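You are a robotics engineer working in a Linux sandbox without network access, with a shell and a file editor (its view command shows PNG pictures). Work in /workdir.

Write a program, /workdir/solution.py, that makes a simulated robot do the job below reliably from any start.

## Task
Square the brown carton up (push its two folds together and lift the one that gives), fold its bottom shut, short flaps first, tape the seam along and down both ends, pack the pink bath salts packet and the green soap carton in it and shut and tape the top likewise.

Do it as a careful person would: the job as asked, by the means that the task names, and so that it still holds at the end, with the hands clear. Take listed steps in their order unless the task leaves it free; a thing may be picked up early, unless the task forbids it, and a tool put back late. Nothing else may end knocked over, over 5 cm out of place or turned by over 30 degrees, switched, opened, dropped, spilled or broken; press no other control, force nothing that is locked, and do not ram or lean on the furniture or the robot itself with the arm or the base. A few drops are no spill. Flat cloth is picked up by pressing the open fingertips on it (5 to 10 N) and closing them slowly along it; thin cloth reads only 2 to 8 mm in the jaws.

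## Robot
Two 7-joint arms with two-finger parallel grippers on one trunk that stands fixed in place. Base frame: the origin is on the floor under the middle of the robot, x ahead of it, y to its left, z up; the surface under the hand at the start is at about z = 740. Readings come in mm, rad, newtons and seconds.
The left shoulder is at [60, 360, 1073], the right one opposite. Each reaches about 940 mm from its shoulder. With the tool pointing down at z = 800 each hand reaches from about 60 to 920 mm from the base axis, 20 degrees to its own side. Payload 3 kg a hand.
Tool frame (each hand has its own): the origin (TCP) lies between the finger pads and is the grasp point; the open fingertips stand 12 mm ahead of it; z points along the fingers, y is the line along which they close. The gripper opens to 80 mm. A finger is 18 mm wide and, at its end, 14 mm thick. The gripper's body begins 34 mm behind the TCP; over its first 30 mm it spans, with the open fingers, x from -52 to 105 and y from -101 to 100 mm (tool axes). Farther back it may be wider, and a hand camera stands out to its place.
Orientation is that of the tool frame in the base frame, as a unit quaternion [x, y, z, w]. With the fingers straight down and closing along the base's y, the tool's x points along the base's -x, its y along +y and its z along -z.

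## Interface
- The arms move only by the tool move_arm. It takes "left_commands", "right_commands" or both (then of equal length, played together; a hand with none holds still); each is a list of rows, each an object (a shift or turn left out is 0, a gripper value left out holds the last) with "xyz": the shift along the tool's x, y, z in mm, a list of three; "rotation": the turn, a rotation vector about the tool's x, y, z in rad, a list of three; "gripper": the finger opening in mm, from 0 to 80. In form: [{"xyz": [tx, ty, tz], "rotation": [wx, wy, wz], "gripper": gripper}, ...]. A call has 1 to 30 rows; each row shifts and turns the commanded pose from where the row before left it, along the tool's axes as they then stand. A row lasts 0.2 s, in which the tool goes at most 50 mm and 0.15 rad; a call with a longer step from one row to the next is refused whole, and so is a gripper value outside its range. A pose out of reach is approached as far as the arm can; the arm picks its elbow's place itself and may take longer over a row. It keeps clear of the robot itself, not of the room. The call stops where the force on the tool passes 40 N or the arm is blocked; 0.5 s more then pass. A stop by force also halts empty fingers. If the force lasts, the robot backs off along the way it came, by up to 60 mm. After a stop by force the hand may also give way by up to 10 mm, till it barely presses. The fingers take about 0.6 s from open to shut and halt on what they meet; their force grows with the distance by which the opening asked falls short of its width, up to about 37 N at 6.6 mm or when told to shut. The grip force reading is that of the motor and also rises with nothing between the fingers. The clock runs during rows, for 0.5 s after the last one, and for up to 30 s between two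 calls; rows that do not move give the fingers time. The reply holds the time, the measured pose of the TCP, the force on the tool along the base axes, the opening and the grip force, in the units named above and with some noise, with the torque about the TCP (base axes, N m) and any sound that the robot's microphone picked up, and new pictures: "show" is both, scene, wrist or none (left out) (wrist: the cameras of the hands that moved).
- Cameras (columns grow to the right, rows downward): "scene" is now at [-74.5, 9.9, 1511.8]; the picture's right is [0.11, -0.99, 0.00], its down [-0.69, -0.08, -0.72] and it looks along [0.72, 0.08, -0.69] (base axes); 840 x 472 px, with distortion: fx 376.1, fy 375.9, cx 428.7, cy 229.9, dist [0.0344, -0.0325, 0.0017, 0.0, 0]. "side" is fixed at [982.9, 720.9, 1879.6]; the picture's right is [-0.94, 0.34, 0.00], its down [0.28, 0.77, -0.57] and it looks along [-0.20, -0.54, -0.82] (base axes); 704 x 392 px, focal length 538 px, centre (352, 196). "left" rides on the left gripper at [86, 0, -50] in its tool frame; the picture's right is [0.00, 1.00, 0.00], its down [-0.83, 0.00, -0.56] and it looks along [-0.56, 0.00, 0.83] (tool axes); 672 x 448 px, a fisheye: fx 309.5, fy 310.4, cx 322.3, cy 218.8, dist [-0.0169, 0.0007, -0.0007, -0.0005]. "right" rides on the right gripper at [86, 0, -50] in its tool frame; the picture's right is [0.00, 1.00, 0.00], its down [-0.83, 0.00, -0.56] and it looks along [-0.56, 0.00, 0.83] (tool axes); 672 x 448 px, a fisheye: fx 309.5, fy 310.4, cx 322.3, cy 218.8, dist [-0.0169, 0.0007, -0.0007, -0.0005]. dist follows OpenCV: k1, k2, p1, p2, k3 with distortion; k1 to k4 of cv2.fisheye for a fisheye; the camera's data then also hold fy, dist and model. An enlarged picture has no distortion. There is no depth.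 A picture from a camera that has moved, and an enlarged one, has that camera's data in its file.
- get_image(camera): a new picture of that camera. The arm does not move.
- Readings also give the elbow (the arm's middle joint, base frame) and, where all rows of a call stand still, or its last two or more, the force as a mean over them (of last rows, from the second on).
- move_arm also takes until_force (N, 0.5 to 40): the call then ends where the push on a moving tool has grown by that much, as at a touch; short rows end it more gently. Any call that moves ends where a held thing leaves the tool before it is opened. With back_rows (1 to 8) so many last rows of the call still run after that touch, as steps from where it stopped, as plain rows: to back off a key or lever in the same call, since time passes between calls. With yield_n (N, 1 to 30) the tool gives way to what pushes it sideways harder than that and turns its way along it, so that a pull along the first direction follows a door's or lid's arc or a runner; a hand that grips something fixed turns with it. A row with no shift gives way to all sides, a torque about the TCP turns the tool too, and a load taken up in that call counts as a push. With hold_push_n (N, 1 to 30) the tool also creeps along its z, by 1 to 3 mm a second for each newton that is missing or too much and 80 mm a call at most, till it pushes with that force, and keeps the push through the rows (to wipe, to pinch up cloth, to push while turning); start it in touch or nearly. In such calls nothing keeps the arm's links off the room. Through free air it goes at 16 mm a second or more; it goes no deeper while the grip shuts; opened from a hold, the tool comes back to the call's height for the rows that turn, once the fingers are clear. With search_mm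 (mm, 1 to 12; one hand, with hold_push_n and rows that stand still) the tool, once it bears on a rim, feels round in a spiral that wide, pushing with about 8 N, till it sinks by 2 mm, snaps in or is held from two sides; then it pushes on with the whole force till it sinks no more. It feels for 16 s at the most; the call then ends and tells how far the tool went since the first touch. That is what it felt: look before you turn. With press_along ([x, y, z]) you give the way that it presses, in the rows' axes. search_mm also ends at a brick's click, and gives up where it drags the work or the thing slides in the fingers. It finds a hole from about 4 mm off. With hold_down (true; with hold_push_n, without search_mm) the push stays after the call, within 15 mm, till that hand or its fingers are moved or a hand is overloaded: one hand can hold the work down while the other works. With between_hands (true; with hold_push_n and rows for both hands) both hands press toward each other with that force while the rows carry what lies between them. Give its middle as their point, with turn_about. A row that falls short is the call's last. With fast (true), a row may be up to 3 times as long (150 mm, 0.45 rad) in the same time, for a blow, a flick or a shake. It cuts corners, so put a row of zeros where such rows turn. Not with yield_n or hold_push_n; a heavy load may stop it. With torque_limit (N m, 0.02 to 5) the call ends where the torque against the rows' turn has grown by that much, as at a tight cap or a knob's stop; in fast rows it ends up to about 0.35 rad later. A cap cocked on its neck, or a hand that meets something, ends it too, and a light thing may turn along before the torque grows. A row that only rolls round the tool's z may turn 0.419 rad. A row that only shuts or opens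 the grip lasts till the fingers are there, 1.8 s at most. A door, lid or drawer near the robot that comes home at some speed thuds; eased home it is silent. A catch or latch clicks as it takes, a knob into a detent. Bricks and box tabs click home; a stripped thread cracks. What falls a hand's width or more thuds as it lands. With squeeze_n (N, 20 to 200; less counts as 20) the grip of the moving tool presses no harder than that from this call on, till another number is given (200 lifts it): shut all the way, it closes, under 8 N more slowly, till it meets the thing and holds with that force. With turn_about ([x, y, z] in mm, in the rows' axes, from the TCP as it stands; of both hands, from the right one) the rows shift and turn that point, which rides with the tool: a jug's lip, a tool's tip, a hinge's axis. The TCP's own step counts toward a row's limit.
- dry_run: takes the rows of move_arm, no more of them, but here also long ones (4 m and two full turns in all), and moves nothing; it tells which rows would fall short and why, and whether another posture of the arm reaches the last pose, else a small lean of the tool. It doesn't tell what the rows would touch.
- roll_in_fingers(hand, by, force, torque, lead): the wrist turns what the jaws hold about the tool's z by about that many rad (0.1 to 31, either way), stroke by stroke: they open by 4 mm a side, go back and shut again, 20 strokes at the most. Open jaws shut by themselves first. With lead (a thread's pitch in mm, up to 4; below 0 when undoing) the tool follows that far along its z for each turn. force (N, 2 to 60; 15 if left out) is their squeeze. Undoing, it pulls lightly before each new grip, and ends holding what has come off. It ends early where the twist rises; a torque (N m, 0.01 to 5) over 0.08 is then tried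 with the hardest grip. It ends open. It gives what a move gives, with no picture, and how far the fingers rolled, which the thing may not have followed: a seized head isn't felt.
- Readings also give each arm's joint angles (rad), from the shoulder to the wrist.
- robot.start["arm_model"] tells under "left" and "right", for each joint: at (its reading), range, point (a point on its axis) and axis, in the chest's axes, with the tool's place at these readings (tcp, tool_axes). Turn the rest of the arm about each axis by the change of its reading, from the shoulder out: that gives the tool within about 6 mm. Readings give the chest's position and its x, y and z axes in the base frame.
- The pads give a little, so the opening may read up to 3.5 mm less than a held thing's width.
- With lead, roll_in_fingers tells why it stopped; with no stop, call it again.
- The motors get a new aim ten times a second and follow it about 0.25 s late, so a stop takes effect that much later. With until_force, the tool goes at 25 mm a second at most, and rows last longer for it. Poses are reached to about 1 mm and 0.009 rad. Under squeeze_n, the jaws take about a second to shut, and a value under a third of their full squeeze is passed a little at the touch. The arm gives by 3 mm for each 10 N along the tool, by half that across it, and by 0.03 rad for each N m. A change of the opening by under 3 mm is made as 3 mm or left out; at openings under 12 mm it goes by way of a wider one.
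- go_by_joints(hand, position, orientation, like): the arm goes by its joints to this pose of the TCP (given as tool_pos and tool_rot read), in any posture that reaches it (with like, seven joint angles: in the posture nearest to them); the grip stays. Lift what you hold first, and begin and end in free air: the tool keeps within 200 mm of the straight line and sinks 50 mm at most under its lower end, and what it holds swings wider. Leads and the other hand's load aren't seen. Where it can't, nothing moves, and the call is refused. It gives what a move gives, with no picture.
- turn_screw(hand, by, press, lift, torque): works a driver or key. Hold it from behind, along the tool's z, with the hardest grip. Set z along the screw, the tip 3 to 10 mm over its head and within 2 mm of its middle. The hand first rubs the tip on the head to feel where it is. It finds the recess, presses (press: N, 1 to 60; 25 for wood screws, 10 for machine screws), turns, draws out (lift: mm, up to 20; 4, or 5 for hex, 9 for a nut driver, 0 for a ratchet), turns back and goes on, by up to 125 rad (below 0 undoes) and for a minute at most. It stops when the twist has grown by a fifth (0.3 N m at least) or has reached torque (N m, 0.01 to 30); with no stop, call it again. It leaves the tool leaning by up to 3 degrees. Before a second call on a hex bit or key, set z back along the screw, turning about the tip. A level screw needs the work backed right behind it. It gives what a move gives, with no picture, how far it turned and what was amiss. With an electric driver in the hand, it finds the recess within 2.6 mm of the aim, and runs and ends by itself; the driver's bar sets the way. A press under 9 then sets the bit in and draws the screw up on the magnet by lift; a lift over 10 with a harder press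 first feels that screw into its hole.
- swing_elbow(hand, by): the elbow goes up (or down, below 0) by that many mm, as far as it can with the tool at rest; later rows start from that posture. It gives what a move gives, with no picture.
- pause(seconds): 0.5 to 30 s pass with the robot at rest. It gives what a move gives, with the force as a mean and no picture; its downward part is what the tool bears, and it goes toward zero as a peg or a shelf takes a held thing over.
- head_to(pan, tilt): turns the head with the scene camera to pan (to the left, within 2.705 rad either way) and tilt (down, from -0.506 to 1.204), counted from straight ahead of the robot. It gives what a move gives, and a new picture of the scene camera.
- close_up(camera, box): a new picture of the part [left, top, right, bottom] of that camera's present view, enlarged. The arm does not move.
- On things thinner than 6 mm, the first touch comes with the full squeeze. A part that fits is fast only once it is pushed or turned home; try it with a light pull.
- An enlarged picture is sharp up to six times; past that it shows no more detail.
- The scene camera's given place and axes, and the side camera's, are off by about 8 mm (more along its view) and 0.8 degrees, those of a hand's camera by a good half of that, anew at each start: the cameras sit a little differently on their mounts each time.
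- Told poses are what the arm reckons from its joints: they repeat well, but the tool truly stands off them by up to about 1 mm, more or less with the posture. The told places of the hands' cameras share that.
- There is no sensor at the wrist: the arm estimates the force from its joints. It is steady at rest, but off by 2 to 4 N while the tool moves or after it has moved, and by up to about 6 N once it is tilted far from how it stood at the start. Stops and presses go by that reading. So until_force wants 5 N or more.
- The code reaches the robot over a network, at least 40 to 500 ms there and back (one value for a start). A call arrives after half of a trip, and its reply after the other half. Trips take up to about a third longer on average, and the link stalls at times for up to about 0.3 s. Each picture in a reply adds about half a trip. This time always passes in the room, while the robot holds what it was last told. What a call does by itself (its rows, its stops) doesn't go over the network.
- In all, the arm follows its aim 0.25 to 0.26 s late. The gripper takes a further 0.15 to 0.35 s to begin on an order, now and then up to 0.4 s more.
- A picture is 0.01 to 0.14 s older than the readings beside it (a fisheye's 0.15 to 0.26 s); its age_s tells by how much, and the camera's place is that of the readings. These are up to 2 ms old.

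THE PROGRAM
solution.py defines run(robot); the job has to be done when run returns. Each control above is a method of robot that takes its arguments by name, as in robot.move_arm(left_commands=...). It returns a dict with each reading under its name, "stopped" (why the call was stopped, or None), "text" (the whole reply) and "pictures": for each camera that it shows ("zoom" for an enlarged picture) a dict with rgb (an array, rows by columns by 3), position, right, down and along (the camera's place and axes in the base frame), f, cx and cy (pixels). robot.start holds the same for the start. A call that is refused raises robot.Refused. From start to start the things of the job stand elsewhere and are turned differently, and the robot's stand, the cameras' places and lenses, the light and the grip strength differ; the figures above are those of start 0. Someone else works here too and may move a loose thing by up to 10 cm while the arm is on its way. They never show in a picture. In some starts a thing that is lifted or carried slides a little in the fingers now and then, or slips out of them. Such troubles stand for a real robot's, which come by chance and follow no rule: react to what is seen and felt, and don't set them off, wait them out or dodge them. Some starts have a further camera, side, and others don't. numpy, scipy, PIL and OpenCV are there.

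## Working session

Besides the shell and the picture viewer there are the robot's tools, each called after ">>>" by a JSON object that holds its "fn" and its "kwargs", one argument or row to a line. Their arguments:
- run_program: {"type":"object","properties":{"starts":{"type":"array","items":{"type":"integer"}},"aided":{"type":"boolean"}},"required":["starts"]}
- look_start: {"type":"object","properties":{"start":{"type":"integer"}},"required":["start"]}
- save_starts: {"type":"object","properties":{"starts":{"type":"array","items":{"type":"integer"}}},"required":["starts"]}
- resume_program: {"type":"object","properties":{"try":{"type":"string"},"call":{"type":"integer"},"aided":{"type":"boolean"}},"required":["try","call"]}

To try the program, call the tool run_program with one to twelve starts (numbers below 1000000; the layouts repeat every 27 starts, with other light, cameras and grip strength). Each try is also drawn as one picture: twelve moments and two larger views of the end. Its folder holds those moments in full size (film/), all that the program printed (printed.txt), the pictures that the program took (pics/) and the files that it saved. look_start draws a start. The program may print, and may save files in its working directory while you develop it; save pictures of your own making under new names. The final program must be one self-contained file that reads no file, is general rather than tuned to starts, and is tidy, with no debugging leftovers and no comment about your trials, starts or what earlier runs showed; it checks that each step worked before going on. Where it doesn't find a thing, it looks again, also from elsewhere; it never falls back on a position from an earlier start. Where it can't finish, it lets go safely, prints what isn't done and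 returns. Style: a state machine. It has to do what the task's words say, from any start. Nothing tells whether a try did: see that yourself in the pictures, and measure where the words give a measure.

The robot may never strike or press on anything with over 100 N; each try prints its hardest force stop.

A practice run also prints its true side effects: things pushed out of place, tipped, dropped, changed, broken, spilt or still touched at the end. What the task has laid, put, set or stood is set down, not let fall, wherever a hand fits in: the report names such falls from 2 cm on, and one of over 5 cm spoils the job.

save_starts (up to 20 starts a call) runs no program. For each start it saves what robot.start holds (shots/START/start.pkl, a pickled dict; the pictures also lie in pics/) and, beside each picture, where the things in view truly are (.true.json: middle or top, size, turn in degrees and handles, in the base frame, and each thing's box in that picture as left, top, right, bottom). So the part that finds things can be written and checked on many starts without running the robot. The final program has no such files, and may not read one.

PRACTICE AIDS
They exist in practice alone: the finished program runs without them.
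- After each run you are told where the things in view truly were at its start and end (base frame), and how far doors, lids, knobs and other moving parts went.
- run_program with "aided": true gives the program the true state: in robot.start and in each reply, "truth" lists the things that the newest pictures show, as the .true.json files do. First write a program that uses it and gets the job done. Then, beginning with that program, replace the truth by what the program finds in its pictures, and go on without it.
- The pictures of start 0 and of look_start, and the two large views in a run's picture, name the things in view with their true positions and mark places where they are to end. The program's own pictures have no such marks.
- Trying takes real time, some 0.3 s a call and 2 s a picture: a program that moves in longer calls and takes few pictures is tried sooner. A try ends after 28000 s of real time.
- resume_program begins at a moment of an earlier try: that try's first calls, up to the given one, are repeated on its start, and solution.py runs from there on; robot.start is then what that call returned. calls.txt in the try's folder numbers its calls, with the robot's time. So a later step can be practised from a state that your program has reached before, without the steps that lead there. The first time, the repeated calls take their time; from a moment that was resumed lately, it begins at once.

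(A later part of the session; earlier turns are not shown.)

```bash
cd /workdir/dev; cat p1_base.py
```

```text
"""Square a flat carton up, tape its bottom, pack two packets in it and tape its top.

Lengths are in mm and angles in degrees unless said otherwise; places are in the base frame.
"""
from collections import Counter
from dataclasses import dataclass, replace

import cv2
import numpy as np
from scipy.spatial.transform import Rotation

# ---------------------------------------------------------------- measures

TABLE = 740.0
BOARD = 3.5                         # thickness of the cardboard
LENGTH, WIDTH, HEIGHT = 210.0, 150.0, 101.0     # the carton, inside its creases
FLAP = 76.2                         # from its crease to its edge
END = LENGTH / 2 + BOARD            # middle of the carton to the outside of an end wall
SIDE = WIDTH / 2 + BOARD            # ... and of a long wall
PACKETS = {'pink': (105.0, 52.0, 42.0), 'green': (90.0, 54.0, 32.0)}

# The tape gun's frame: x to its nose, z up while it lies on its side plate.
GUN_MIDDLE = 29.0                   # height of that frame's origin over the table
GUN_GRASP = np.array([-40.0, -16.5, -3.0])
GUN_ROLLER = np.array([141.0, -51.0, 0.0])
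ROLLER_RADIUS = 12.0
BLADE = np.array([-11.0, 25.0])     # from the roller's axis

X, Y, Z = np.eye(3)
HANDS = ('left', 'right')
FINGERTIP = 12.0                    # ahead of the tool's origin

# Headings of the carton's seam: across the robot for the short flaps and for packing,
# nearly straight ahead for the long flaps and for taping.
ACROSS, AHEAD = -90.0, -20.0

# Arm postures without the last joint: hand from above, and hand from the side.
FROM_ABOVE = {'left': (0.3, 0.2, 0.0, 2.0, 0.0, 1.0), 'right': (0.2, 0.3, 0.0, 1.9, 0.0, 0.9)}
FROM_SIDE = {'left': (0.1, 0.9, 0.3, 1.7, 1.8, 1.2), 'right': (-0.2, 0.8, 0.0, 1.9, 1.4, 1.7)}
AT_REST = {'left': (0.2, -0.6, 0.0, 2.6, 0.0, 1.1), 'right': (-0.5, -0.5, 0.0, 2.5, 0.0, 1.1)}
PARKED = {'left': np.array([400.0, 430.0, 1100.0]), 'right': np.array([400.0, -560.0, 1100.0])}


class Trouble(Exception):
    """A step did not go as it should."""


# ---------------------------------------------------------------- geometry

def vec(*values):
    return np.array(values, float)


def unit(v):
    return v / np.linalg.norm(v)


def cos(degrees):
    return np.cos(np.radians(degrees))


def sin(degrees):
    return np.sin(np.radians(degrees))


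def heading(degrees):
    return vec(cos(degrees), sin(degrees), 0)


def bearing(v):
    return np.degrees(np.arctan2(v[1], v[0]))


def wrap(degrees, period=360):
    return (degrees + period / 2) % period - period / 2


def rot(axis, degrees):
    return Rotation.from_rotvec(unit(axis) * np.radians(degrees)).as_matrix()


def frame(z, x):
    """Tool axes with the fingers along z and the camera toward x."""
    z = unit(z)
    x = unit(x - z * (x @ z))
    return np.column_stack([x, np.cross(z, x), z])


def pitched(toward, pitch, camera_up=True):
    """Tool axes pointing in a level direction, dipped by pitch, the fingers side by side."""
    up = Z * cos(pitch) + toward * sin(pitch)
    return frame(toward * cos(pitch) - Z * sin(pitch), up if camera_up else -up)


def touching(point, axes, part):
    """The pose with these axes that puts a part of the tool at a point."""
    return point - axes @ part, axes


def shifted(pose, by):
    return pose[0] + by, pose[1]


def backed(pose, by):
    """The pose drawn back along the fingers."""
    return shifted(pose, -pose[1][:, 2] * by)


def within(pose, other):
    """The other pose in this one's frame."""
    return pose[1].T @ (other[0] - pose[0]), pose[1].T @ other[1]


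def placed(parts, pose):
    return [part @ pose[1].T + pose[0] for part in parts]


# ---------------------------------------------------------------- arms

class Kinematics:
    """One arm, from the joint axes that the robot tells."""

    def __init__(self, model, chest, chest_axes):
        self.zero = vec(*model['at'])
        self.low, self.high = np.array(model['range']).T
        self.points = np.array(model['point']) @ chest_axes + chest
        self.axes = np.array([unit(vec(*a)) for a in model['axis']]) @ chest_axes
        self.tcp = vec(*model['tcp']) @ chest_axes + chest
        self.tool = Rotation.from_matrix((np.array(model['tool_axes']) @ chest_axes).T).as_matrix()

    def forward(self, q):
        """The tool's place and axes, and each joint's place and axis."""
        turn, shift, points, axes = np.eye(3), np.zeros(3), [], []
        joints = Rotation.from_rotvec(self.axes * (q - self.zero)[:, None]).as_matrix()
        for joint, point, axis in zip(joints, self.points, self.axes):
            points.append(turn @ point + shift)
            axes.append(turn @ axis)
            shift = shift + turn @ (point - joint @ point)
            turn = turn @ joint
        return turn @ self.tcp + shift, turn @ self.tool, np.array(points), np.array(axes)

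    def inverse(self, pose, q):
        """Joint angles near q that reach the pose, or None."""
        for i in range(60):
            place, turn, points, axes = self.forward(q)
            error = np.r_[(pose[0] - place) / 300, Rotation.from_matrix(pose[1] @ turn.T).as_rotvec()]
            if np.linalg.norm(error) < 1e-3 and i >= 8:
                break
            jacobian = np.vstack([np.cross(axes, place - points).T / 300, axes.T])
            step = jacobian.T @ np.linalg.solve(jacobian @ jacobian.T + 1e-3 * np.eye(6), error)
            if i < 50:
                inward = 0.02 / (q - self.low + 0.05) ** 2 - 0.02 / (self.high - q + 0.05) ** 2
                step += (np.eye(7) - np.linalg.pinv(jacobian) @ jacobian) @ np.clip(inward, -0.2, 0.2)
            q = np.clip(q + step * min(1, 0.4 / np.abs(step).max()), self.low + 0.02, self.high - 0.02)
        return q if np.linalg.norm(error) < 5e-3 else None

    def solve(self, pose, posture):
        """Joint angles that reach the pose in about this posture, or None."""
        seeds = [vec(*posture, roll) for roll in np.linspace(self.low[6] + 0.2, self.high[6] - 0.2, 9)]
        seed = max(seeds, key=lambda q: np.trace(self.forward(q)[1].T @ pose[1]))
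        return self.inverse(pose, seed)

    def margin(self, pose, posture):
        """How far, in rad, the joints stay from their limits at this pose; below 0 if it is out of reach."""
        q = self.solve(pose, posture)
        return -1.0 if q is None else np.minimum(q - self.low, self.high - q).min()


class Arms:
    """Moves the hands through poses (place, axes) given in the base frame."""

    def __init__(self, robot):
        self.robot = robot
        self.readings = robot.start
        self.aims = {}      # the commanded poses, which differ from the measured ones under load
        chest, axes = vec(*robot.start['chest position']), np.array(robot.start['chest axes'], float)
        self.model = {h: Kinematics(robot.start['arm_model'][h], chest, axes) for h in HANDS}

    def call(self, control, **arguments):
        try:
            reply = getattr(self.robot, control)(**arguments)
        except self.robot.Refused as refusal:
            raise Trouble(f'{control} was refused: {refusal}')
        if 'left_tool_pos' in reply:
            self.readings = reply
        return reply

    def pose(self, hand):
        return (vec(*self.readings[hand + '_tool_pos']),
                Rotation.from_quat(self.readings[hand + '_tool_rot']).as_matrix())

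    def joints(self, hand):
        return vec(*self.readings[hand + '_joint angles'])

    def opening(self, hand):
        return self.readings[hand + '_opening']

    def margin(self, hand, pose):
        return self.model[hand].margin(pose, FROM_ABOVE[hand])

    def is_parked(self, hand):
        return np.linalg.norm(self.pose(hand)[0] - PARKED[hand]) < 10

    def go(self, step=40, turn=0.14, opening=None, rest=0, loaded=False, **options):
        """Moves left= and right= in step through a pose or a list of poses each.

        loaded: go on from the commanded pose, so that a push already made is kept.
        """
        ways = {h: options.pop(h) for h in HANDS if h in options}
        ways = {h: way if isinstance(way, list) else [way] for h, way in ways.items()}
        at = {h: self.aims[h] if loaded and h in self.aims else self.pose(h) for h in ways}
        rows = {h: [] for h in ways}
        for goals in zip(*ways.values()):
            legs = {h: (goal[0] - at[h][0], Rotation.from_matrix(at[h][1].T @ goal[1]).as_rotvec())
                    for h, goal in zip(ways, goals)}
            count = int(np.ceil(max(max(np.linalg.norm(shift) / step, np.linalg.norm(spin) / turn, 1e-6)
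                                    for shift, spin in legs.values())))
            for (h, (shift, spin)), goal in zip(legs.items(), goals):
                axes = at[h][1]
                for _ in range(count):
                    rows[h].append({'xyz': (axes.T @ shift / count).tolist(), 'rotation': (spin / count).tolist()})
                    axes = axes @ Rotation.from_rotvec(spin / count).as_matrix()
                at[h] = goal
        for h in ways:
            rows[h] += [{'xyz': [0, 0, 0]} for _ in range(rest)]
            if opening is not None:
                rows[h][0]['gripper'] = opening
        total = len(next(iter(rows.values())))
        for part in np.array_split(np.arange(total), int(np.ceil(total / 30))):
            reply = self.call('move_arm', **{h + '_commands': [rows[h][i] for i in part] for h in ways}, **options)
            if reply['stopped']:
                self.aims = {}
                raise Trouble('the arm was stopped: ' + reply['stopped'])
        for h in ways:
            self.aims[h] = at[h]
            place, axes = self.pose(h)
            if (np.linalg.norm(place - at[h][0]) > 20
                    or Rotation.from_matrix(axes.T @ at[h][1]).magnitude() > 0.15):
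                self.aims = {}
                raise Trouble(f'the {h} hand fell short of its aim')

    def follow(self, poses, **options):
        """Moves through a list of {hand: pose}."""
        self.go(**{h: [p[h] for p in poses] for h in poses[0]}, **options)

    def swing(self, posture, load=(), **options):
        """Moves left= and right= straight through free air, turning the way that the joints allow.

        load: parts, in the tool's frame, that are kept clear of the table on the way.
        """
        goals = {h: options.pop(h) for h in HANDS if h in options}
        ways = {}
        for h, goal in goals.items():
            model, start, place = self.model[h], self.joints(h), self.pose(h)[0]
            end = model.solve(goal, posture[h])
            if end is None:
                raise Trouble(f'the {h} hand cannot reach its aim')
            way = [(place + (goal[0] - place) * f, model.forward(start + (end - start) * f)[1]) for f in (0.2, 0.4, 0.6, 0.8)]
            ways[h] = [shifted(pose, Z * max([0] + [TABLE + 50 - part[:, 2].min() for part in placed(load, pose)]))
                       for pose in way] + [goal]
        self.go(**ways, **options)

    def raise_hands(self, by, *hands):
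        self.go(**{h: shifted(self.pose(h), Z * by) for h in hands})

    def lower(self, hand, pose, leeway):
        """Sets a held thing down at a pose, or up to leeway above it if it bears sooner."""
        try:
            self.go(**{hand: pose}, step=6, rest=1, until_force=10)
        except Trouble:
            if np.linalg.norm(self.pose(hand)[0] - pose[0]) > leeway:
                raise

    def grip(self, hand, opening, squeeze=200):
        self.call('move_arm', **{hand + '_commands': [{'gripper': opening}]}, squeeze_n=squeeze)
        return self.opening(hand)

    def park(self, *hands):
        """Takes hands that are in free air out of the head camera's way, with the elbows up."""
        goals = {h: (PARKED[h], frame(-Z, -X)) for h in hands or HANDS}
        away = {h: goal for h, goal in goals.items() if not self.is_parked(h)}
        if away:
            self.swing(FROM_ABOVE, **away)
        for hand, (place, axes) in goals.items():
            posture = self.model[hand].solve((place, axes), AT_REST[hand])
            if np.abs(self.joints(hand) - posture).max() > 0.3:
                self.call('go_by_joints', hand=hand, position=place.tolist(),
                          orientation=Rotation.from_matrix(axes).as_quat().tolist(), like=posture.tolist())
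                self.aims.pop(hand, None)
```

```bash
cd /workdir/dev; cat p2_things.py p3a_fit.py
```

```text
# ---------------------------------------------------------------- the things of the job

def block(xs, ys, zs):
    return np.array([(x, y, z) for x in xs for y in ys for z in zs], float)


def cylinder(x, y, radius, zs):
    return np.array([(x + radius * cos(a), y + radius * sin(a), z) for a in range(0, 360, 15) for z in zs])


def rounded(xs, ys, zs, by):
    """A block with its edges taken off."""
    inner = [np.array(span) + (by, -by) for span in (xs, ys, zs)]
    return np.vstack([block(xs, *inner[1:]), block(inner[0], ys, inner[2]), block(*inner[:2], zs)])


def hand_parts(opening):
    """A hand's body, its camera and its fingers, in the tool's frame."""
    return [block((-25, 31), (-101, 101), (-110, -34)), block((31, 113), (-13, 13), (-85, -47)),
            *(block((-9, 9), (side * opening / 2, side * (opening / 2 + 14)), (-34, FINGERTIP)) for side in (-1, 1))]


@dataclass(frozen=True)
class Thing:
    """Something on the table: its middle and the heading of its long axis."""
    x: float
    y: float
    yaw: float

    @property
    def along(self):
        return heading(self.yaw)

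    @property
    def across(self):
        return heading(self.yaw + 90)

    def at(self, along=0.0, across=0.0, z=TABLE):
        return vec(self.x, self.y, z) + self.along * along + self.across * across

    def apart(self, other):
        return np.hypot(self.x - other.x, self.y - other.y)

    def is_at(self, spot, distance, angle):
        return self.apart(spot) < distance and abs(wrap(self.yaw - spot.yaw)) < angle

    def moved(self, to):
        return replace(self, x=to.x, y=to.y, yaw=to.yaw)


@dataclass(frozen=True)
class Carton(Thing):
    """lie: 'flat', 'lying' (opened, on a long wall), 'down' (bottom up) or 'up'.

    The flap angles are those of the upper flaps, inward from upright: the long ones on the
    side of -across and +across, the short ones at the end of -along and +along.
    """
    lie: str = 'flat'
    corner: float = 90.0
    long: tuple = (0.0, 0.0)
    short: tuple = (0.0, 0.0)

    @property
    def crease(self):
        """Height of the upper edge of the walls."""
        return TABLE + HEIGHT + (FLAP if self.lie == 'down' else BOARD / 2)

    @property
    def lid(self):
        """Height of the upper flaps' outside when they are shut."""
        return self.crease + BOARD / 2

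    def parts(self):
        """Its walls and flaps, each as the corners of a block."""
        corner = 2 if self.lie == 'flat' else self.corner
        if self.lie in ('flat', 'lying'):
            middle, axis = self.at(z=TABLE + BOARD + WIDTH / 2 * sin(corner)), -self.across
        else:
            middle, axis = self.at(z=self.crease - HEIGHT / 2), Z
        lengthways = self.along * LENGTH
        crossways = (self.along * cos(corner) + np.cross(axis, self.along) * sin(corner)) * WIDTH
        walls = [(-crossways, lengthways, 0), (crossways, lengthways, 0),
                 (-lengthways, crossways, BOARD), (lengthways, crossways, BOARD)]
        parts = []
        for (offset, span, sunk), angle in zip(walls, (*self.long, *self.short)):
            hinge, half, thick = unit(span), np.linalg.norm(span) / 2, (-BOARD / 2, BOARD / 2)
            outward = unit(offset - hinge * (offset @ hinge))
            centre = middle + (offset + outward * BOARD) / 2
            parts.append(block((-half, half), (-HEIGHT / 2, HEIGHT / 2), thick) @ [hinge, axis, outward] + centre)
            for up, bent in ((axis, angle), (-axis, 90 if self.lie == 'up' else 0)):
                axes = [hinge, up * cos(bent) - outward * sin(bent), up * sin(bent) + outward * cos(bent)]
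                parts.append(block((3 - half, half - 3), (0, FLAP), thick) @ axes + centre + up * (HEIGHT / 2 - sunk))
        return parts

    def lies(self):
        return ([Carton(self.x, self.y, self.yaw, lie) for lie in ('flat', 'lying')]
                + [replace(self, lie=lie, corner=90) for lie in ('down', 'up')])

    def bulk(self):
        """A block round it, with room for spread flaps."""
        if self.lie in ('flat', 'lying'):
            return Packet(self.x, self.y, self.yaw, (LENGTH + WIDTH, HEIGHT + 2 * FLAP, 8 if self.lie == 'flat' else WIDTH))
        return Packet(self.x, self.y, self.yaw, (2 * END + 2 * FLAP * sin(-min(*self.short, 0)),
                                                 2 * SIDE + 2 * FLAP * sin(-min(*self.long, 0)), self.crease + FLAP - TABLE))


@dataclass(frozen=True)
class Packet(Thing):
    size: tuple = (0.0, 0.0, 0.0)       # along, across and up, as it lies

    @property
    def pose(self):
        return self.at(z=TABLE + self.size[2] / 2), rot(Z, self.yaw)

    @property
    def shape(self):
        return [block(*[(-side / 2, side / 2) for side in self.size])]

    def parts(self):
        return placed(self.shape, self.pose)

    def lies(self):
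        short, middle, long = sorted(self.size)
        return [replace(self, size=size) for size in ((long, middle, short), (long, short, middle), (middle, short, long))]

    def distance(self, points):
        place, axes = self.pose
        return np.linalg.norm(np.maximum(np.abs((points - place) @ axes) - vec(*self.size) / 2, 0), axis=1).min()


@dataclass(frozen=True)
class Gun(Thing):
    plate_up: bool = False

    shape = [rounded((-153, -24), (-28, -7), (-15, 16), 2.7),       # handle
             cylinder(35, 10.5, 54.5, (-24.5, 24.5)),               # roll
             cylinder(*GUN_ROLLER[:2], ROLLER_RADIUS, (-24, 25))]

    @property
    def pose(self):
        side = -1 if self.plate_up else 1
        return self.at(z=TABLE + GUN_MIDDLE), np.column_stack([self.along, self.across * side, Z * side])

    def parts(self):
        return placed(self.shape, self.pose)

    def lies(self):
        return [replace(self, plate_up=up) for up in (False, True)]


@dataclass(frozen=True)
class Room:
    """The free part of the table: x of its near edge and of what stands behind, y of its left end."""
    near: float
    far: float
    left: float


# ---------------------------------------------------------------- pictures

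PLAN_CORNER, PLAN_CELLS = vec(300, -900), (900, 900)


def ramp(values, low, high):
    return np.clip((values - low) / (high - low), 0, 1)


def table_white(colours):
    order = np.argsort(colours[:, 2])
    return np.median(colours[order[len(order) * 6 // 10:len(order) * 9 // 10]], axis=0)


class View:
    """An enlarged picture, its colours taken against the table's white."""

    def __init__(self, picture, white, error=np.zeros(6)):
        self.picture, self.error = picture, error
        self.axes = Rotation.from_matrix([picture[k] for k in ('right', 'down', 'along')]).as_matrix()
        self.height, self.width = picture['rgb'].shape[:2]
        self.clutter = np.zeros((self.height, self.width), np.float32)     # where the backdrop misleads
        self.colour = cv2.GaussianBlur(picture['rgb'].astype(np.float32), (0, 0), 0.7) / np.float32(white)

    def camera(self, error=None):
        """The camera's place and axes, put right by a shift and a turn in its own frame."""
        error = self.error if error is None else error
        turn = Rotation.from_rotvec(error[3:], degrees=True).as_matrix()
        return self.picture['position'] + error[:3] @ self.axes, turn.T @ self.axes

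    def project(self, parts, error=None):
        place, axes = self.camera(error)
        centre = vec(self.picture['cx'], self.picture['cy']) - 0.5
        rays = [(np.asarray(part) - place) @ axes.T for part in parts]
        return [ray[..., :2] / ray[..., 2:] * self.picture['f'] + centre for ray in rays]

    def ground(self, pixel, z):
        place, axes = self.camera()
        ray = vec(*(pixel + 0.5 - vec(self.picture['cx'], self.picture['cy'])), self.picture['f']) @ axes
        return place + ray * (z - place[2]) / ray[2]

    def plan_to_picture(self):
        """The homography from a plan of the table, in cells of 2 mm counted from PLAN_CORNER."""
        cells = np.float32([(300, 150), (600, 150), (300, 350), (600, 350)])
        pixels = self.project([np.c_[PLAN_CORNER + 2 * cells[:, ::-1], [TABLE] * 4]])[0]
        return cv2.getPerspectiveTransform(cells, np.float32(pixels))

    def ignore(self, parts):
        self.clutter = np.maximum(self.clutter, cv2.dilate(self.cover(parts), np.ones((9, 9))))

    def brightening(self, lines):
        """The mean point at which these lines, run side by side, step from dark to bright."""
        blue = np.log(sample(self.colour[..., 2], self.project([np.array(lines)])[0]) + 0.03)
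        steps = np.tanh((blue[:, 6:] - blue[:, :-6]) / 0.4).mean(axis=0)
        return np.mean(lines, axis=0)[3 + np.argmax(steps)]

    def votes(self, ink, scale):
        """For and against each pixel's being covered by the thing, at a smaller scale."""
        return cv2.resize(np.minimum(ink * 2 - 1, 1 - self.clutter), None, fx=scale, fy=scale, interpolation=cv2.INTER_AREA)

    def ink(self, kind):
        """For each pixel, from 0 to 1, how much it looks like this stuff."""
        r, g, b = np.log(np.moveaxis(self.colour, 2, 0) + 0.03)
        dark = ramp(self.colour.max(axis=2), 0.55, 0.3)
        if kind == 'black':
            return dark * ramp(r - b, 0.35, 0.2)
        if kind == 'gun':
            return np.maximum(ramp(r - b, 0.3, 0.8), dark)
        if kind == 'carton':
            return np.maximum(ramp(r - b, 0.1, 0.42) * ramp(g - b, 0.0, 0.08) * ramp(r - g, -0.05, 0.03), dark)
        ink = {'pink': ramp(r - g, 0.06, 0.22) * ramp(g - b, 0.12, 0.04),
               'green': ramp(g - r, 0.04, 0.18) * ramp(g - b, 0.0, 0.08)}[kind]
        return cv2.morphologyEx(ink, cv2.MORPH_CLOSE, np.ones((7, 7)))      # over the white print

    def cover(self, parts, scale=1.0):
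        return draw([p * scale for p in self.project(parts)], (round(self.height * scale), round(self.width * scale)))


def draw(parts, shape):
    mask = np.zeros(shape, np.uint8)
    for pixels in parts:
        cv2.fillConvexPoly(mask, cv2.convexHull(np.round(pixels * 8).astype(np.int32)), 1, shift=3)
    return mask


def sample(image, pixels):
    pixels = pixels.astype(np.float32)
    return cv2.remap(image.astype(np.float32), pixels[..., 0], pixels[..., 1], cv2.INTER_LINEAR,
                     borderMode=cv2.BORDER_REPLICATE)


class Outline:
    """Points on the outline of convex parts in a picture, and the edges of the ink near them."""

    def __init__(self, parts, ink, clutter, reach):
        corners, ends, first = np.vstack(parts), [], 0
        for pixels in parts:
            hull = first + cv2.convexHull(pixels.astype(np.float32), returnPoints=False)[:, 0]
            for a, b in zip(hull, np.roll(hull, -1)):
                count = int(np.linalg.norm(corners[b] - corners[a]) / 4 + 0.5)
                ends += [(a, b, (i + 0.5) / count) for i in range(count)]
            first += len(pixels)
        a, b, share = np.array(ends).T
        self.a, self.b, self.share = a.astype(int), b.astype(int), share[:, None]
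        points, side = self.points(parts), corners[self.b] - corners[self.a]
        self.normals = side[:, ::-1] * (1, -1) / np.linalg.norm(side, axis=1)[:, None]
        beyond = points[:, None] + self.normals[:, None] * [[2.5], [5]]
        outside = sample(draw(parts, ink.shape) + clutter, beyond).max(axis=1) < 0.3
        self.seen = outside & np.all((points > 3) & (points < np.array(ink.shape[::-1]) - 4), axis=1)

        offsets = np.arange(-reach - 3, reach + 3.1, 0.5)
        profiles = sample(ink, points[:, None] + self.normals[:, None] * offsets[:, None])
        kernel = np.float32([[1, 2, 3, 4, 4, 3, 0, -3, -4, -4, -3, -2, -1]]) / 17
        steps = cv2.filter2D(profiles, -1, kernel, borderType=cv2.BORDER_REPLICATE)
        best = 6 + np.argmax((steps * (1 - 0.4 * (offsets / reach) ** 2))[:, 6:-6], axis=1)
        before, peak, after = (steps[np.arange(len(best)), best + i] for i in (-1, 0, 1))
        self.found = offsets[best] + 0.5 * np.clip((after - before) / np.maximum(2 * (2 * peak - before - after), 1e-3), -1, 1)
        self.weights = ramp(peak, 0.15, 0.5) * self.seen
        self.edges = (points * self.normals).sum(axis=1) + self.found

    def points(self, parts):
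        corners = np.vstack(parts)
        return corners[self.a] * (1 - self.share) + corners[self.b] * self.share

    def misses(self, parts):
        return (self.points(parts) * self.normals).sum(axis=1) - self.edges


def fit(drawn, views, inks, guess, spread, reaches=(16, 12, 8, 5, 3, 3)):
    """Fits numbers so that the parts drawn from them, in each picture, match the ink's edges.

    Returns the numbers, and the share of the outlines that then lies on an edge.
    """
    guess, spread = vec(*guess), vec(*spread)
    numbers = guess.copy()
    for reach in reaches:
        outlines = [Outline(parts, ink, view.clutter, reach) for parts, view, ink in zip(drawn(numbers), views, inks)]

        def misses(trial):
            return np.concatenate([o.misses(parts) for o, parts in zip(outlines, drawn(trial))])

        miss, weights = misses(numbers), np.concatenate([o.weights for o in outlines])
        slopes = np.column_stack([(misses(numbers + step) - miss) / 0.01 for step in np.diag(spread) * 0.01])
        change, prior = np.zeros(len(guess)), (numbers - guess) / spread
        for scale in (reach, reach / 2, reach / 3, reach / 3):
            pull = slopes.T * weights / (1 + ((miss + slopes @ change) / scale) ** 2) ** 2 / 10
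            change = -np.linalg.solve(pull @ slopes + np.eye(len(guess)), pull @ miss + prior)
        numbers += change * spread
    hits = (abs(miss + slopes @ change) < 2.5) & (weights > 0.3)
    return numbers, hits.sum() / max(1, sum(o.seen.sum() for o in outlines))


def search(view, ink, candidates, radius):
    """Slides each candidate's outline over the ink. Returns the one that covers it best, in its place."""
    scale = min(1.0, 220 / view.width)
    votes = view.votes(ink, scale)
    rows, columns = np.indices(votes.shape)
    best = []
    for thing in candidates:
        parts = thing.parts()
        middle = thing.at(z=np.vstack(parts)[:, 2].mean())
        anchor = view.project([middle])[0] * scale
        pixels = [p * scale - anchor for p in view.project(parts)]
        half = int(np.abs(np.vstack(pixels)).max()) + 2
        mask = draw([p + half for p in pixels], (2 * half + 1, 2 * half + 1))
        scores = cv2.filter2D(votes, -1, mask.astype(np.float32), borderType=cv2.BORDER_CONSTANT)
        within = radius * scale * view.picture['f'] / np.linalg.norm(middle - view.camera()[0])
        scores[np.hypot(columns - anchor[0], rows - anchor[1]) > within] = -np.inf
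        row, column = np.unravel_index(np.argmax(scores), scores.shape)
        x, y, _ = view.ground(vec(column, row) / scale, middle[2])
        best.append((scores[row, column], replace(thing, x=x, y=y)))
    return max(best, key=lambda b: b[0])[1]
```

```bash
cd /workdir/dev; cat p3_sight.py; cat dbg.py vt.py ed.py
```

```text
class Sight:
    """Finds things with the head camera, which is first put right by looking at the hands."""

    PAN = -0.12
    # Black parts of a hand, in the tool's frame: its camera's housing and a finger pad at full opening.
    HOUSING = block(*[(-11.65, 11.65)] * 3) @ rot(Y, -34).T + vec(93.0, 0, -65.9)
    PAD = rounded((-9.2, 9.2), (40.5, 50.0), (-5.3, 11.3), 1.5)

    def __init__(self, arms):
        self.arms = arms
        self.pan = self.head = self.white = None
        self.error = np.zeros(6)                            # of the head camera's mount
        self.backdrop = np.zeros(PLAN_CELLS, np.float32)    # a plan of what misleads
        self.seen = {}                                      # each thing as it was last seen

    # ---- taking pictures

    def turn_head(self, pan):
        if pan != self.pan:
            self.pan, self.head = pan, self.arms.call('head_to', pan=pan, tilt=0.8)['pictures']['scene']
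        if self.white is None:
            spots = block(np.arange(600, 820, 10), np.arange(-500, 300, 10), (TABLE,))
            columns, rows = View(self.head, 1).project([spots])[0].astype(int).T
            self.white = table_white(self.head['rgb'][rows, columns])

    def close_up(self, camera, box):
        return self.arms.call('close_up', camera=camera, box=[int(v) for v in box])['pictures']['zoom']

    def view(self, parts, margin):
        """An enlarged picture from the head that holds these parts, with a margin in mm."""
        head, points = View(self.head, 1), np.vstack(parts)
        pixels = head.project([points])[0]
        margin = margin * self.head['f'] / np.linalg.norm(points.mean(axis=0) - self.head['position'])
        low, high = pixels.min(axis=0) - margin, pixels.max(axis=0) + margin
        half = np.maximum((high - low) / 2, (90, 50))
        half = np.maximum(half, half[::-1] * (1.2, 0.4))
        size = vec(head.width, head.height)
        middle = np.clip((low + high) / 2, 40, size - 40)
        view = View(self.close_up('scene', np.clip([middle - half, middle + half], 0, size).ravel()), self.white, self.error)
        view.clutter = cv2.warpPerspective(self.backdrop, view.plan_to_picture(), (view.width, view.height))
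        return view

    def overview(self):
        return self.view([block((430, 1300), (-760, 560), (TABLE,))], 0)

    def hand_view(self, hand, pose, box):
        """An enlarged picture from a parked hand, which goes to this pose for it."""
        self.arms.swing(FROM_ABOVE, **{hand: backed(pose, 60)}, opening=80)
        self.arms.go(**{hand: pose}, rest=3)
        picture = self.close_up(hand, box)
        self.arms.go(**{hand: backed(pose, 60)})
        self.arms.park(hand)
        return View(picture, table_white(picture['rgb'][::4, ::4].reshape(-1, 3)))

    # ---- getting to know the room

    def calibrate(self):
        """Shows the hands to the head camera, and fits how that sits on its mount."""
        shots = []
        for middle, apart in ((vec(560, -110, 850), 130), (vec(700, -110, 850), 70), (vec(640, -110, 950), 110)):
            self.arms.swing(FROM_SIDE, opening=80, rest=2, **{
                hand: (middle - inward * apart, pitched(inward, 20)) for hand, inward in zip(HANDS, (-Y, Y))})
            marks = [mark for pose in map(self.arms.pose, HANDS)
                     for mark in placed([self.HOUSING, self.PAD * (1, np.sign(pose[1][0, 1]), 1)], pose)]
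            shots.append((self.view([block(*zip(middle - (0, 195, 0), middle + (0, 195, 130)))], 30), marks))
        self.arms.park()
        views = [view for view, _ in shots]
        inks = [view.ink('black') for view in views]

        def drawn(error):
            return [view.project(marks, error) for view, marks in shots]

        reach = 110
        scores = sum(cv2.matchTemplate(np.pad(ink * 2 - 1, reach, constant_values=-1).astype(np.float32),
                                       draw(parts, ink.shape).astype(np.float32), cv2.TM_CCORR)
                     for ink, parts in zip(inks, drawn(np.zeros(6))))
        down, right = np.array(np.unravel_index(np.argmax(scores), scores.shape)) - reach
        turn = np.degrees(vec(down, -right, 0)) / np.mean([view.picture['f'] for view in views])
        error, match = fit(drawn, views, inks, (0, 0, 0, *turn), (8, 8, 8, 1, 1, 1), (24, 16, 12, 8, 5, 3, 3))
        if match < 0.6:
            raise Trouble('the hands were not recognised in the pictures')
        self.error = error

    def survey(self):
        """Finds the things of the job and the free part of the table."""
        self.turn_head(self.PAN)
        self.backdrop[:] = 0
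        self.calibrate()
        wide = self.overview()
        near = wide.brightening([[(x, y, TABLE) for x in range(340, 660, 3)] for y in range(-250, 330, 10)])[0] + 20
        left = wide.brightening([[(near + x, y, TABLE) for y in range(680, 300, -3)] for x in range(10, 250, 10)])[1]
        x, y = PLAN_CORNER[:, None, None] + 2 * np.indices(PLAN_CELLS)
        self.backdrop[(x < near - 30) | (y > left + 10)] = 1
        middle = near + 200, -100
        anywhere = {'carton': Carton(*middle, ACROSS), 'gun': Gun(*middle, 0),
                    **{name: Packet(*middle, 0, size) for name, size in PACKETS.items()}}
        for name, thing in anywhere.items():
            wide.ignore(self.find(name, thing, known=False).parts())
        strange = np.float32((wide.ink('carton') > 0.4) & (wide.clutter == 0))
        strange = cv2.warpPerspective(strange, np.linalg.inv(wide.plan_to_picture()), PLAN_CELLS)
        self.backdrop = np.maximum(self.backdrop, cv2.dilate(strange, np.ones((3, 3))))
        behind = (cv2.erode(strange, np.ones((3, 3))) > 0.5) & (x > near + 250) & (abs(y + 30) < 280)
        return Room(near, x[behind].min(initial=1100) - 45, left)

    # ---- finding things

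    def find(self, name, thing, known=True):
        """Looks for a thing where it should be, then all over the table, then from elsewhere."""
        for view, guess in self.leads(name, thing, known):
            found, match = self.match(name, view, guess)
            if match < 0.75:
                found, match = max([(found, match)] + [self.match(name, view, lie) for lie in guess.lies() if lie != guess],
                                   key=lambda result: result[1])
            if match > 0.5 and 350 < found.x < 1150 and abs(found.y) < 850:
                self.seen[name] = found
                return found
        raise Trouble(f'the {name} was not found')

    def leads(self, name, thing, known):
        """Pictures in which the thing may be, each with a guess at its place."""
        def plain(view):
            for other in {'carton', 'gun'} & set(self.seen) - {name}:
                view.ignore(self.seen[other].parts())
            return view

        def spotted(view):
            turns = range(-180, 180, 10) if name == 'gun' else range(-90, 90, 10)
            x, y, _ = view.ground(vec(view.width, view.height) / 2, TABLE)
            guesses = [replace(lie, x=x, y=y, yaw=thing.yaw + turn) for lie in (thing.lies() if known else [thing]) for turn in turns]
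            return search(plain(view), view.ink(name), guesses, 900)

        self.turn_head(self.PAN)
        if known:
            yield plain(self.view(thing.parts(), 50)), thing
        for pan in (self.PAN, self.PAN + 0.4, self.PAN - 0.4):
            self.turn_head(pan)
            guess = spotted(self.overview())
            yield plain(self.view(guess.parts(), 50)), guess
        for hand, y in (('left', 150), ('right', -400)):
            if self.arms.is_parked(hand):
                view = self.hand_view(hand, (vec(600, y, 1120), frame(-Z, -X)), (110, 40, 540, 360))
                yield view, spotted(view)

    @staticmethod
    def refine(view, ink, thing, **spreads):
        """Fits a thing's place, and further fields given with their uncertainty. Returns it and the match."""
        spreads = {'x': 10, 'y': 10, 'yaw': 6, **spreads}
        sizes = [np.size(getattr(thing, name)) for name in spreads]

        def built(numbers):
            values = np.split(numbers, np.cumsum(sizes)[:-1])
            return replace(thing, **{name: tuple(v) if len(v) > 1 else v[0] for name, v in zip(spreads, values)})

        numbers, match = fit(lambda n: [view.project(built(n).parts())], [view], [ink],
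                             np.hstack([getattr(thing, name) for name in spreads]),
                             np.repeat(list(spreads.values()), sizes))
        return built(numbers), match

    def match(self, name, view, guess):
        """The thing near the guess that fits the picture best, and the share of its outline that fits."""
        ink = view.ink(name)
        turns = range(-90, 90, 10) if name in PACKETS else range(-24, 25, 6)
        guesses = [replace(guess, yaw=guess.yaw + turn) for turn in turns]
        if name == 'carton' and guess.lie == 'lying':
            guesses = [replace(g, corner=corner) for g in guesses for corner in range(30, 111, 20)]
        thing = search(view, ink, guesses, 130)
        thing = search(view, ink, [replace(thing, yaw=thing.yaw + turn) for turn in (-3, 0, 3)], 15)
        if name != 'carton' or thing.lie == 'flat':
            return self.refine(view, ink, thing)
        if thing.lie == 'lying':
            return self.refine(view, ink, thing, corner=10)
        carton, _ = self.refine(view, ink, thing, corner=2, long=10, short=10)
        votes = view.votes(ink, 0.5)
        per_degree = (view.picture['f'] / 2000) ** 2 * 2
        for pair in ('long', 'short'):
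            for i, likely in enumerate(getattr(guess, pair)):
                def bent(angle):
                    return replace(carton, **{pair: tuple(angle if k == i else a for k, a in enumerate(getattr(carton, pair)))})

                carton = bent(max((likely, *range(-40, 91, 5)), key=lambda angle: (
                    (view.cover(bent(angle).parts(), 0.5) * votes).sum() - per_degree * abs(angle - likely))))
        return self.refine(view, ink, carton, corner=2, long=5, short=5)

    def glimpse(self, carton, hidden):
        """The carton, where it has shifted a little and these parts hide some of it."""
        view = self.view(carton.parts(), 30)
        view.ignore(hidden)
        found, match = self.refine(view, view.ink('carton'), carton)
        return found if match > 0.6 else carton

    def in_hand(self, hand, name, thing, hold, spread):
        """A held thing's pose in the tool's frame. It may have slid along the pads and tilted between them."""
        place, axes = pose = self.arms.pose(hand)

        def slid(numbers):
            tilt = rot(Y, numbers[2])
            return tilt @ hold[0] + vec(numbers[0], 0, numbers[1]), tilt @ hold[1]

        def parts(numbers):
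            return placed(placed(thing.shape, slid(numbers)), pose)

        view = self.view(parts((0, 0, 0)), 50)
        view.ignore(placed(hand_parts(self.arms.opening(hand)), pose))
        ink = view.ink(name)
        results = [fit(lambda n: [view.project(parts(n))], [view], [ink], np.multiply(spread, start), spread)
                   for start in [(0, 0, 0), *np.eye(3) * 2, *np.eye(3) * -2]]
        numbers, match = max(results, key=lambda result: result[1] + 0.1 * (result is results[0]))
        if match < 0.4:
            raise Trouble(f'the {name} is not seen in the hand as it should be')
        return slid(numbers)

    # ---- checking the work

    def lies_inside(self, name, carton):
        """Whether a packet's colour shows through the carton's open top."""
        mouth = [placed([block((-END, END), (-SIDE, SIDE), (0,))], (carton.at(z=carton.crease), rot(Z, carton.yaw)))[0]]
        view = self.view(carton.parts(), 30)
        scale = view.picture['f'] / np.linalg.norm(carton.at() - view.camera()[0])
        return (view.ink(name) * view.cover(mouth)).sum() / scale ** 2 > 400

    @staticmethod
    def tape_length(view, start, way, sideways, length):
        """How far tape runs, unbroken, on both sides of a line: it differs from the board beside it."""
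        runs = np.arange(4, length, 2)
        colours = {aside: np.log(sample(view.colour, view.project([start + np.outer(runs, way) + sideways * aside])[0][None])[0] + 0.03)
                   for aside in (-45, -9, 9, 45)}
        changes = [(colours[aside] - (colours[-45] + colours[45]) / 2).T for aside in (-9, 9)]
        bare = [(r - g) / 0.05 + np.maximum(b, 0) / 0.3 < 1 for r, g, b in changes]
        broken = np.convolve(bare[0] | bare[1], np.ones(4), 'valid') == 4
        return float(runs[np.argmax(broken)] if broken.any() else length)

    def tape(self, box):
        """The length of the tape down the near end, along the seam, and down the far end."""
        head = self.view(box.parts(), 30)
        hand = self.hand_view('right', (box.at(END + 5, z=box.lid + 69), pitched(box.along, 75)), (170, 140, 480, 360))
        near, far = box.at(-END, z=box.lid), box.at(END, z=box.lid)
        return (self.tape_length(head, near, -Z, box.across, 90),
                self.tape_length(head, near, box.along, box.across, 2 * END - 4),
                self.tape_length(hand, far, -Z, box.across, 90))


# ---- dev hooks
import pickle,base64,time,zlib
np.set_printoptions(precision=1,suppress=True,linewidth=200)
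TRUTH={}; N=[0,0]; ARMS=[None]; JOB=[None]; PICS=[]; LOG=open('log.txt','w'); VERBOSE=set(); STATE=['']; AIDED=[False]
def log(*a): print('  ',*a,file=LOG,flush=True)
def f0(v): return ','.join('%.0f'%x for x in v)
def fmt(c):
    s='%.0f,%.0f y%.1f'%(c.x,c.y,c.yaw)
    return s+(' %s c%.0f L%s S%s'%(c.lie,c.corner,f0(c.long),f0(c.short)) if isinstance(c,Carton) else ' '+f0(c.size) if isinstance(c,Packet) else ' PLATE UP'*c.plate_up)
def true_carton(e):
    T={n[13:]:t for n,t in TRUTH.items() if n.startswith('brown carton')}
    new=lambda n:n in T and T[n]['n']==N[1]
    if not new(''): return None
    t=T['']; c=vec(*t['centre']); yaw=e.yaw+wrap(t['yaw']-e.yaw,180)
    corner=next((T[n]['now'] if n!='back wall' else 180-T[n]['now'] for n in('left wall','right wall','back wall') if new(n)),90)
    if e.lie=='flat': c=c+heading(t['yaw'])*75; return replace(e,x=c[0],y=c[1],yaw=t['yaw'])
    if e.lie=='lying': c=c+heading(t['yaw'])*75*cos(corner); return replace(e,x=c[0],y=c[1],yaw=yaw,corner=corner)
    o=next((n for n in('back wall','left wall','right wall','inside') if new(n)),None); w=heading(yaw+90)
    if o is None: return None
    w=w*np.sign((vec(*T[o].get('centre',T[o].get('top')))-c)@w)
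    ex=heading(t['yaw']); c=c+w*76.75+ex*75*cos(corner); r=replace(e,x=c[0],y=c[1],yaw=yaw,corner=corner)
    L,S=[-99,-99],[-99,-99]
    for n in('front','back','left','right'):
        k=n+(' bottom flap' if e.lie=='down' else ' top flap')
        if new(k):
            d=vec(*T[k]['centre'])-r.at()
            if n in('front','back'): L[int(d@r.across>0)]=T[k]['now']
            else: S[int(d@r.along>0)]=T[k]['now']
    return replace(r,long=tuple(L),short=tuple(S))
def note(r):
    if r.get('pictures') and 'zoom' not in r['pictures'] and r.get('truth'):
        N[1]+=1; AIDED[0]=True
        for t in r['truth']: TRUTH[t['name']]=dict(t,n=N[1])
_call=Arms.call
def call(self,control,**a):
    r=_call(self,control,**a); N[0]+=1; note(r)
    if control=='go_by_joints': log('rejoint',a['hand'])
    if control=='move_arm':
        F=lambda h:vec(*self.readings[h+'_force']); big=max(np.linalg.norm(F(h)) for h in HANDS)
        if STATE[0] in VERBOSE or big>22 or r['stopped']:
            line=['#%d'%N[0],*[f"{h[0].upper()}{f0(self.pose(h)[0])} F{f0(F(h))} o{self.opening(h):.0f}" for h in HANDS if h+'_commands' in a],(r['stopped'] or '')[:95]]
            if not(STATE[0] in VERBOSE and AIDED[0] and JOB[0].carton): log(*line)
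        if STATE[0] in VERBOSE and AIDED[0] and JOB[0].carton:
            note(_call(self,'get_image',camera='scene')); N[0]+=1; t=TRUTH['brown carton']; b=JOB[0].carton; g=TRUTH.get('red tape gun'); ro=''
            if JOB[0].gun_hold: ro='roller %s'%JOB[0].roller_place()+' Fr '+f0(F('right')@rot(Z,b.yaw))
            log(*line,'| box',f0(t['centre']),t['yaw'],'' if t['n']==N[1] else 'old',ro)
        for l in r['text'].split('\n'):
            if 'out of reach' in l or 'sound' in l.lower() or 'clear of' in l: log('#%d'%N[0],l[:170])
    return r
Arms.call=call
def pack_view(v): return dict(pic=dict(v.picture,rgb=cv2.imencode('.png',np.ascontiguousarray(v.picture['rgb']))[1].tobytes()),error=v.error,clutter=cv2.imencode('.png',(v.clutter*255).astype(np.uint8))[1].tobytes(),white=v.white)
_vi=View.__init__
def vi(s,picture,white,*a):
    _vi(s,picture,white,*a); s.white=white
    if not np.isscalar(white): PICS.append(s)
View.__init__=vi
ld=lambda v:globals()[v[1]](**v[2]) if isinstance(v,tuple) and len(v)==3 and isinstance(v[0],str) and v[0]=='@' else {k:ld(x) for k,x in v.items()} if isinstance(v,dict) else v
sv=lambda v:('@',type(v).__name__,vars(v)) if hasattr(v,'__dataclass_fields__') else {k:sv(x) for k,x in v.items()} if isinstance(v,dict) else v
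def keep(kind,args,res,true=None):
    pickle.dump(dict(kind=kind,args=[sv(a) for a in args],res=sv(res),true=sv(true),views=[pack_view(v) for v in PICS],readings={k:v for k,v in ARMS[0].readings.items() if k not in('pictures','truth','text')}),open('look_%03d.pkl'%N[0],'wb')); PICS.clear()
Q=[]; _fit=fit
def fit(*a,**k):
    r=_fit(*a,**k); Q.append(r[1]); return r
def hook(name):
    fn=getattr(Sight,name)
    def w(s,*a,**k):
        Q.clear(); r=None
        try:
            r=fn(s,*a,**k); return r
        finally:
            true=None; q='q%.2f'%max(Q) if Q else ''
            if r is None and name!='calibrate': log(name,'FAILED',str(a[:1])[:12],q)
            elif name in('find','glimpse'):
                nm=a[0] if name=='find' else 'carton'; d=''
                if AIDED[0] and name=='glimpse' or AIDED[0] and TRUE[0]:
                    s.arms.call('get_image',camera='scene')
                    t=next((t for n,t in TRUTH.items() if n.startswith({'gun':'red'}.get(nm,nm)) and t['n']==N[1]),None)
                    true=true_carton(r) if nm=='carton' else t and replace(r,x=t['centre'][0],y=t['centre'][1],yaw=t['yaw'])
                    if true: d='| d %.1f,%.1f,%.1f'%(r.x-true.x,r.y-true.y,wrap(r.yaw-true.yaw,180))+(' '+fmt(true).split(' ',3)[-1] if nm=='carton' and r.lie!='flat' else '')
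                log('#%d'%N[0],name,nm,fmt(r),q,'views%d'%len(PICS) if len(PICS)>1 else '',d)
            elif name=='in_hand': log('#%d'%N[0],name,a[1],r[0]-a[3][0],np.degrees(Rotation.from_matrix(r[1]@a[3][1].T).as_rotvec()[1]).round(1),q)
            elif name=='calibrate': log(name,s.error,q)
            else: log('#%d'%N[0],name,r)
            keep(name,a,r,true)
    setattr(Sight,name,w)
TRUE=[True]
for n_ in('find','glimpse','in_hand','calibrate','survey','lies_inside','tape'): hook(n_)
def snap(name,parts=None,margin=60):
    j=JOB[0]; v=j.sight.view(parts or j.carton.parts(),margin); cv2.imwrite('snap_%s.png'%name,np.ascontiguousarray(v.picture['rgb'][...,::-1])); PICS.clear()
def dev_run(robot,resume=None,stop=None):
    if resume:
        d=pickle.loads(zlib.decompress(base64.b64decode(resume))); robot.start.update({k:v for k,v in d['start'].items() if k not in robot.start})
    job=Job(robot); ARMS[0]=job.arms; JOB[0]=job; note(robot.start); state='survey'
    if resume:
        vars(job).update(ld(d['job'])); vars(job.sight).update(ld(d['sight'])); state={'tape':'tape_far_end'}.get(d['state'],d['state']); N[0]=d['n']
        job.arms.call('pause',seconds=0.5); job.sight.pan=None; job.sight.turn_head(Sight.PAN)
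    def wrapstate(name):
        fn=getattr(job,name)
        def w():
            if name==stop: return None
            STATE[0]=name; print('%s #%d t%.0f'%(name,N[0],job.arms.readings['time']),file=LOG,flush=True)
            open('state_%03d.pkl'%N[0],'wb').write(zlib.compress(pickle.dumps(dict(state=name,n=N[0],job=sv({k:v for k,v in vars(job).items() if k not in('arms','sight') and not callable(v)}),sight=sv({k:v for k,v in vars(job.sight).items() if k not in('arms','head')}),
                start={k:robot.start[k] for k in('arm_model','chest position','chest axes')}))))
            try: return fn()
            except Trouble as t:
                import traceback; print('TROUBLE',t,'#%d'%N[0],[f'{f.name}:{f.lineno}' for f in traceback.extract_tb(t.__traceback__)[1:4]],file=LOG,flush=True); raise
        setattr(job,name,w)
    for n in 'survey clear_space place_flat square stand_up fold_short fold_long take_gun tape_far_end tape_seam tape_near_end cut_tape return_gun turn_over open_long open_short pack check_tape flip_gun recover'.split():
        if hasattr(job,n): wrapstate(n)
    job.run(state); print('END #%d t%.0f'%(N[0],job.arms.readings['time']),file=LOG,flush=True)
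# offline vision helpers
import pickle,glob,json,numpy as np,cv2,os,zlib
G={}
for f in ('p1_base.py','p2_things.py','p3a_fit.py','p3_sight.py'): exec(open('/workdir/dev/'+f).read(),G)
globals().update({k:v for k,v in G.items() if not k.startswith('__')})
np.set_printoptions(precision=2,suppress=True,linewidth=200)
ld=lambda v:G[v[1]](**v[2]) if isinstance(v,tuple) and len(v)==3 and isinstance(v[0],str) and v[0]=='@' else {k:ld(x) for k,x in v.items()} if isinstance(v,dict) else v
def load(f):
    d=pickle.load(open(f,'rb')); vs=[]
    for p in d['views']:
        v=View(dict(p['pic'],rgb=cv2.imdecode(np.frombuffer(p['pic']['rgb'],np.uint8),1)),p['white'],p['error']); v.clutter=cv2.imdecode(np.frombuffer(p['clutter'],np.uint8),0).astype(np.float32)/255; vs.append(v)
    d.update(views=vs,file=f,args=[ld(a) for a in d['args']],res=ld(d['res']),true=ld(d['true'])); return d
def look(run,n): return load(glob.glob(f'/workdir/runs/{run}*/look_{n:03d}.pkl')[0])
def looks(run): return [load(f) for f in sorted(glob.glob(f'/workdir/runs/{run}*/look_*.pkl'))]
def state(run,n): return ld(pickle.loads(zlib.decompress(open(glob.glob(f'/workdir/runs/{run}*/state_{n:03d}.pkl')[0],'rb').read())))
def pose(d,h): return vec(*d['readings'][h+'_tool_pos']),Rotation.from_quat(d['readings'][h+'_tool_rot']).as_matrix()
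def bgr(v): return np.ascontiguousarray(v.picture['rgb'][...,::-1])
def overlay(view,parts,label='',ink=None):
    im=bgr(view) if ink is None else cv2.cvtColor((ink*255).astype(np.uint8),8)
    o=Outline(view.project(parts),np.zeros(im.shape[:2],np.float32),view.clutter,3)
    for p in o.points(view.project(parts))[o.seen]: cv2.circle(im,tuple(int(round(v*8)) for v in p),4,(255,255,0),-1,cv2.LINE_AA,3)
    cv2.putText(im,label,(3,im.shape[0]-8),0,0.8,(0,0,255),2); return im
def sheet(ims,out,cols,w):
    ims=[cv2.resize(i,(w,int(i.shape[0]*w/i.shape[1])),interpolation=cv2.INTER_AREA) for i in ims]; rows=[]
    for i in range(0,len(ims),cols):
        r=ims[i:i+cols]; h=max(x.shape[0] for x in r); rows.append(np.hstack([np.pad(x,((0,h-x.shape[0]),(0,0),(0,0))) for x in r]+[np.zeros((h,w,3),np.uint8)]*(cols-len(r))))
    cv2.imwrite(out,np.vstack(rows))
def arm_models():
    S=pickle.load(open('/workdir/shots/0/start.pkl','rb')); return {h:Kinematics(S['arm_model'][h],np.array(S['chest position']),np.eye(3)) for h in HANDS}
def sub(f,a,b,n=1):
    f='/workdir/dev/'+f; s=open(f).read(); assert s.count(a)==n,(f,a,s.count(a)); open(f,'w').write(s.replace(a,b))
def between(f,a,b,new):
    f='/workdir/dev/'+f; s=open(f).read(); i=s.index(a); j=s.index(b,i); open(f,'w').write(s[:i]+new+s[j:])
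```

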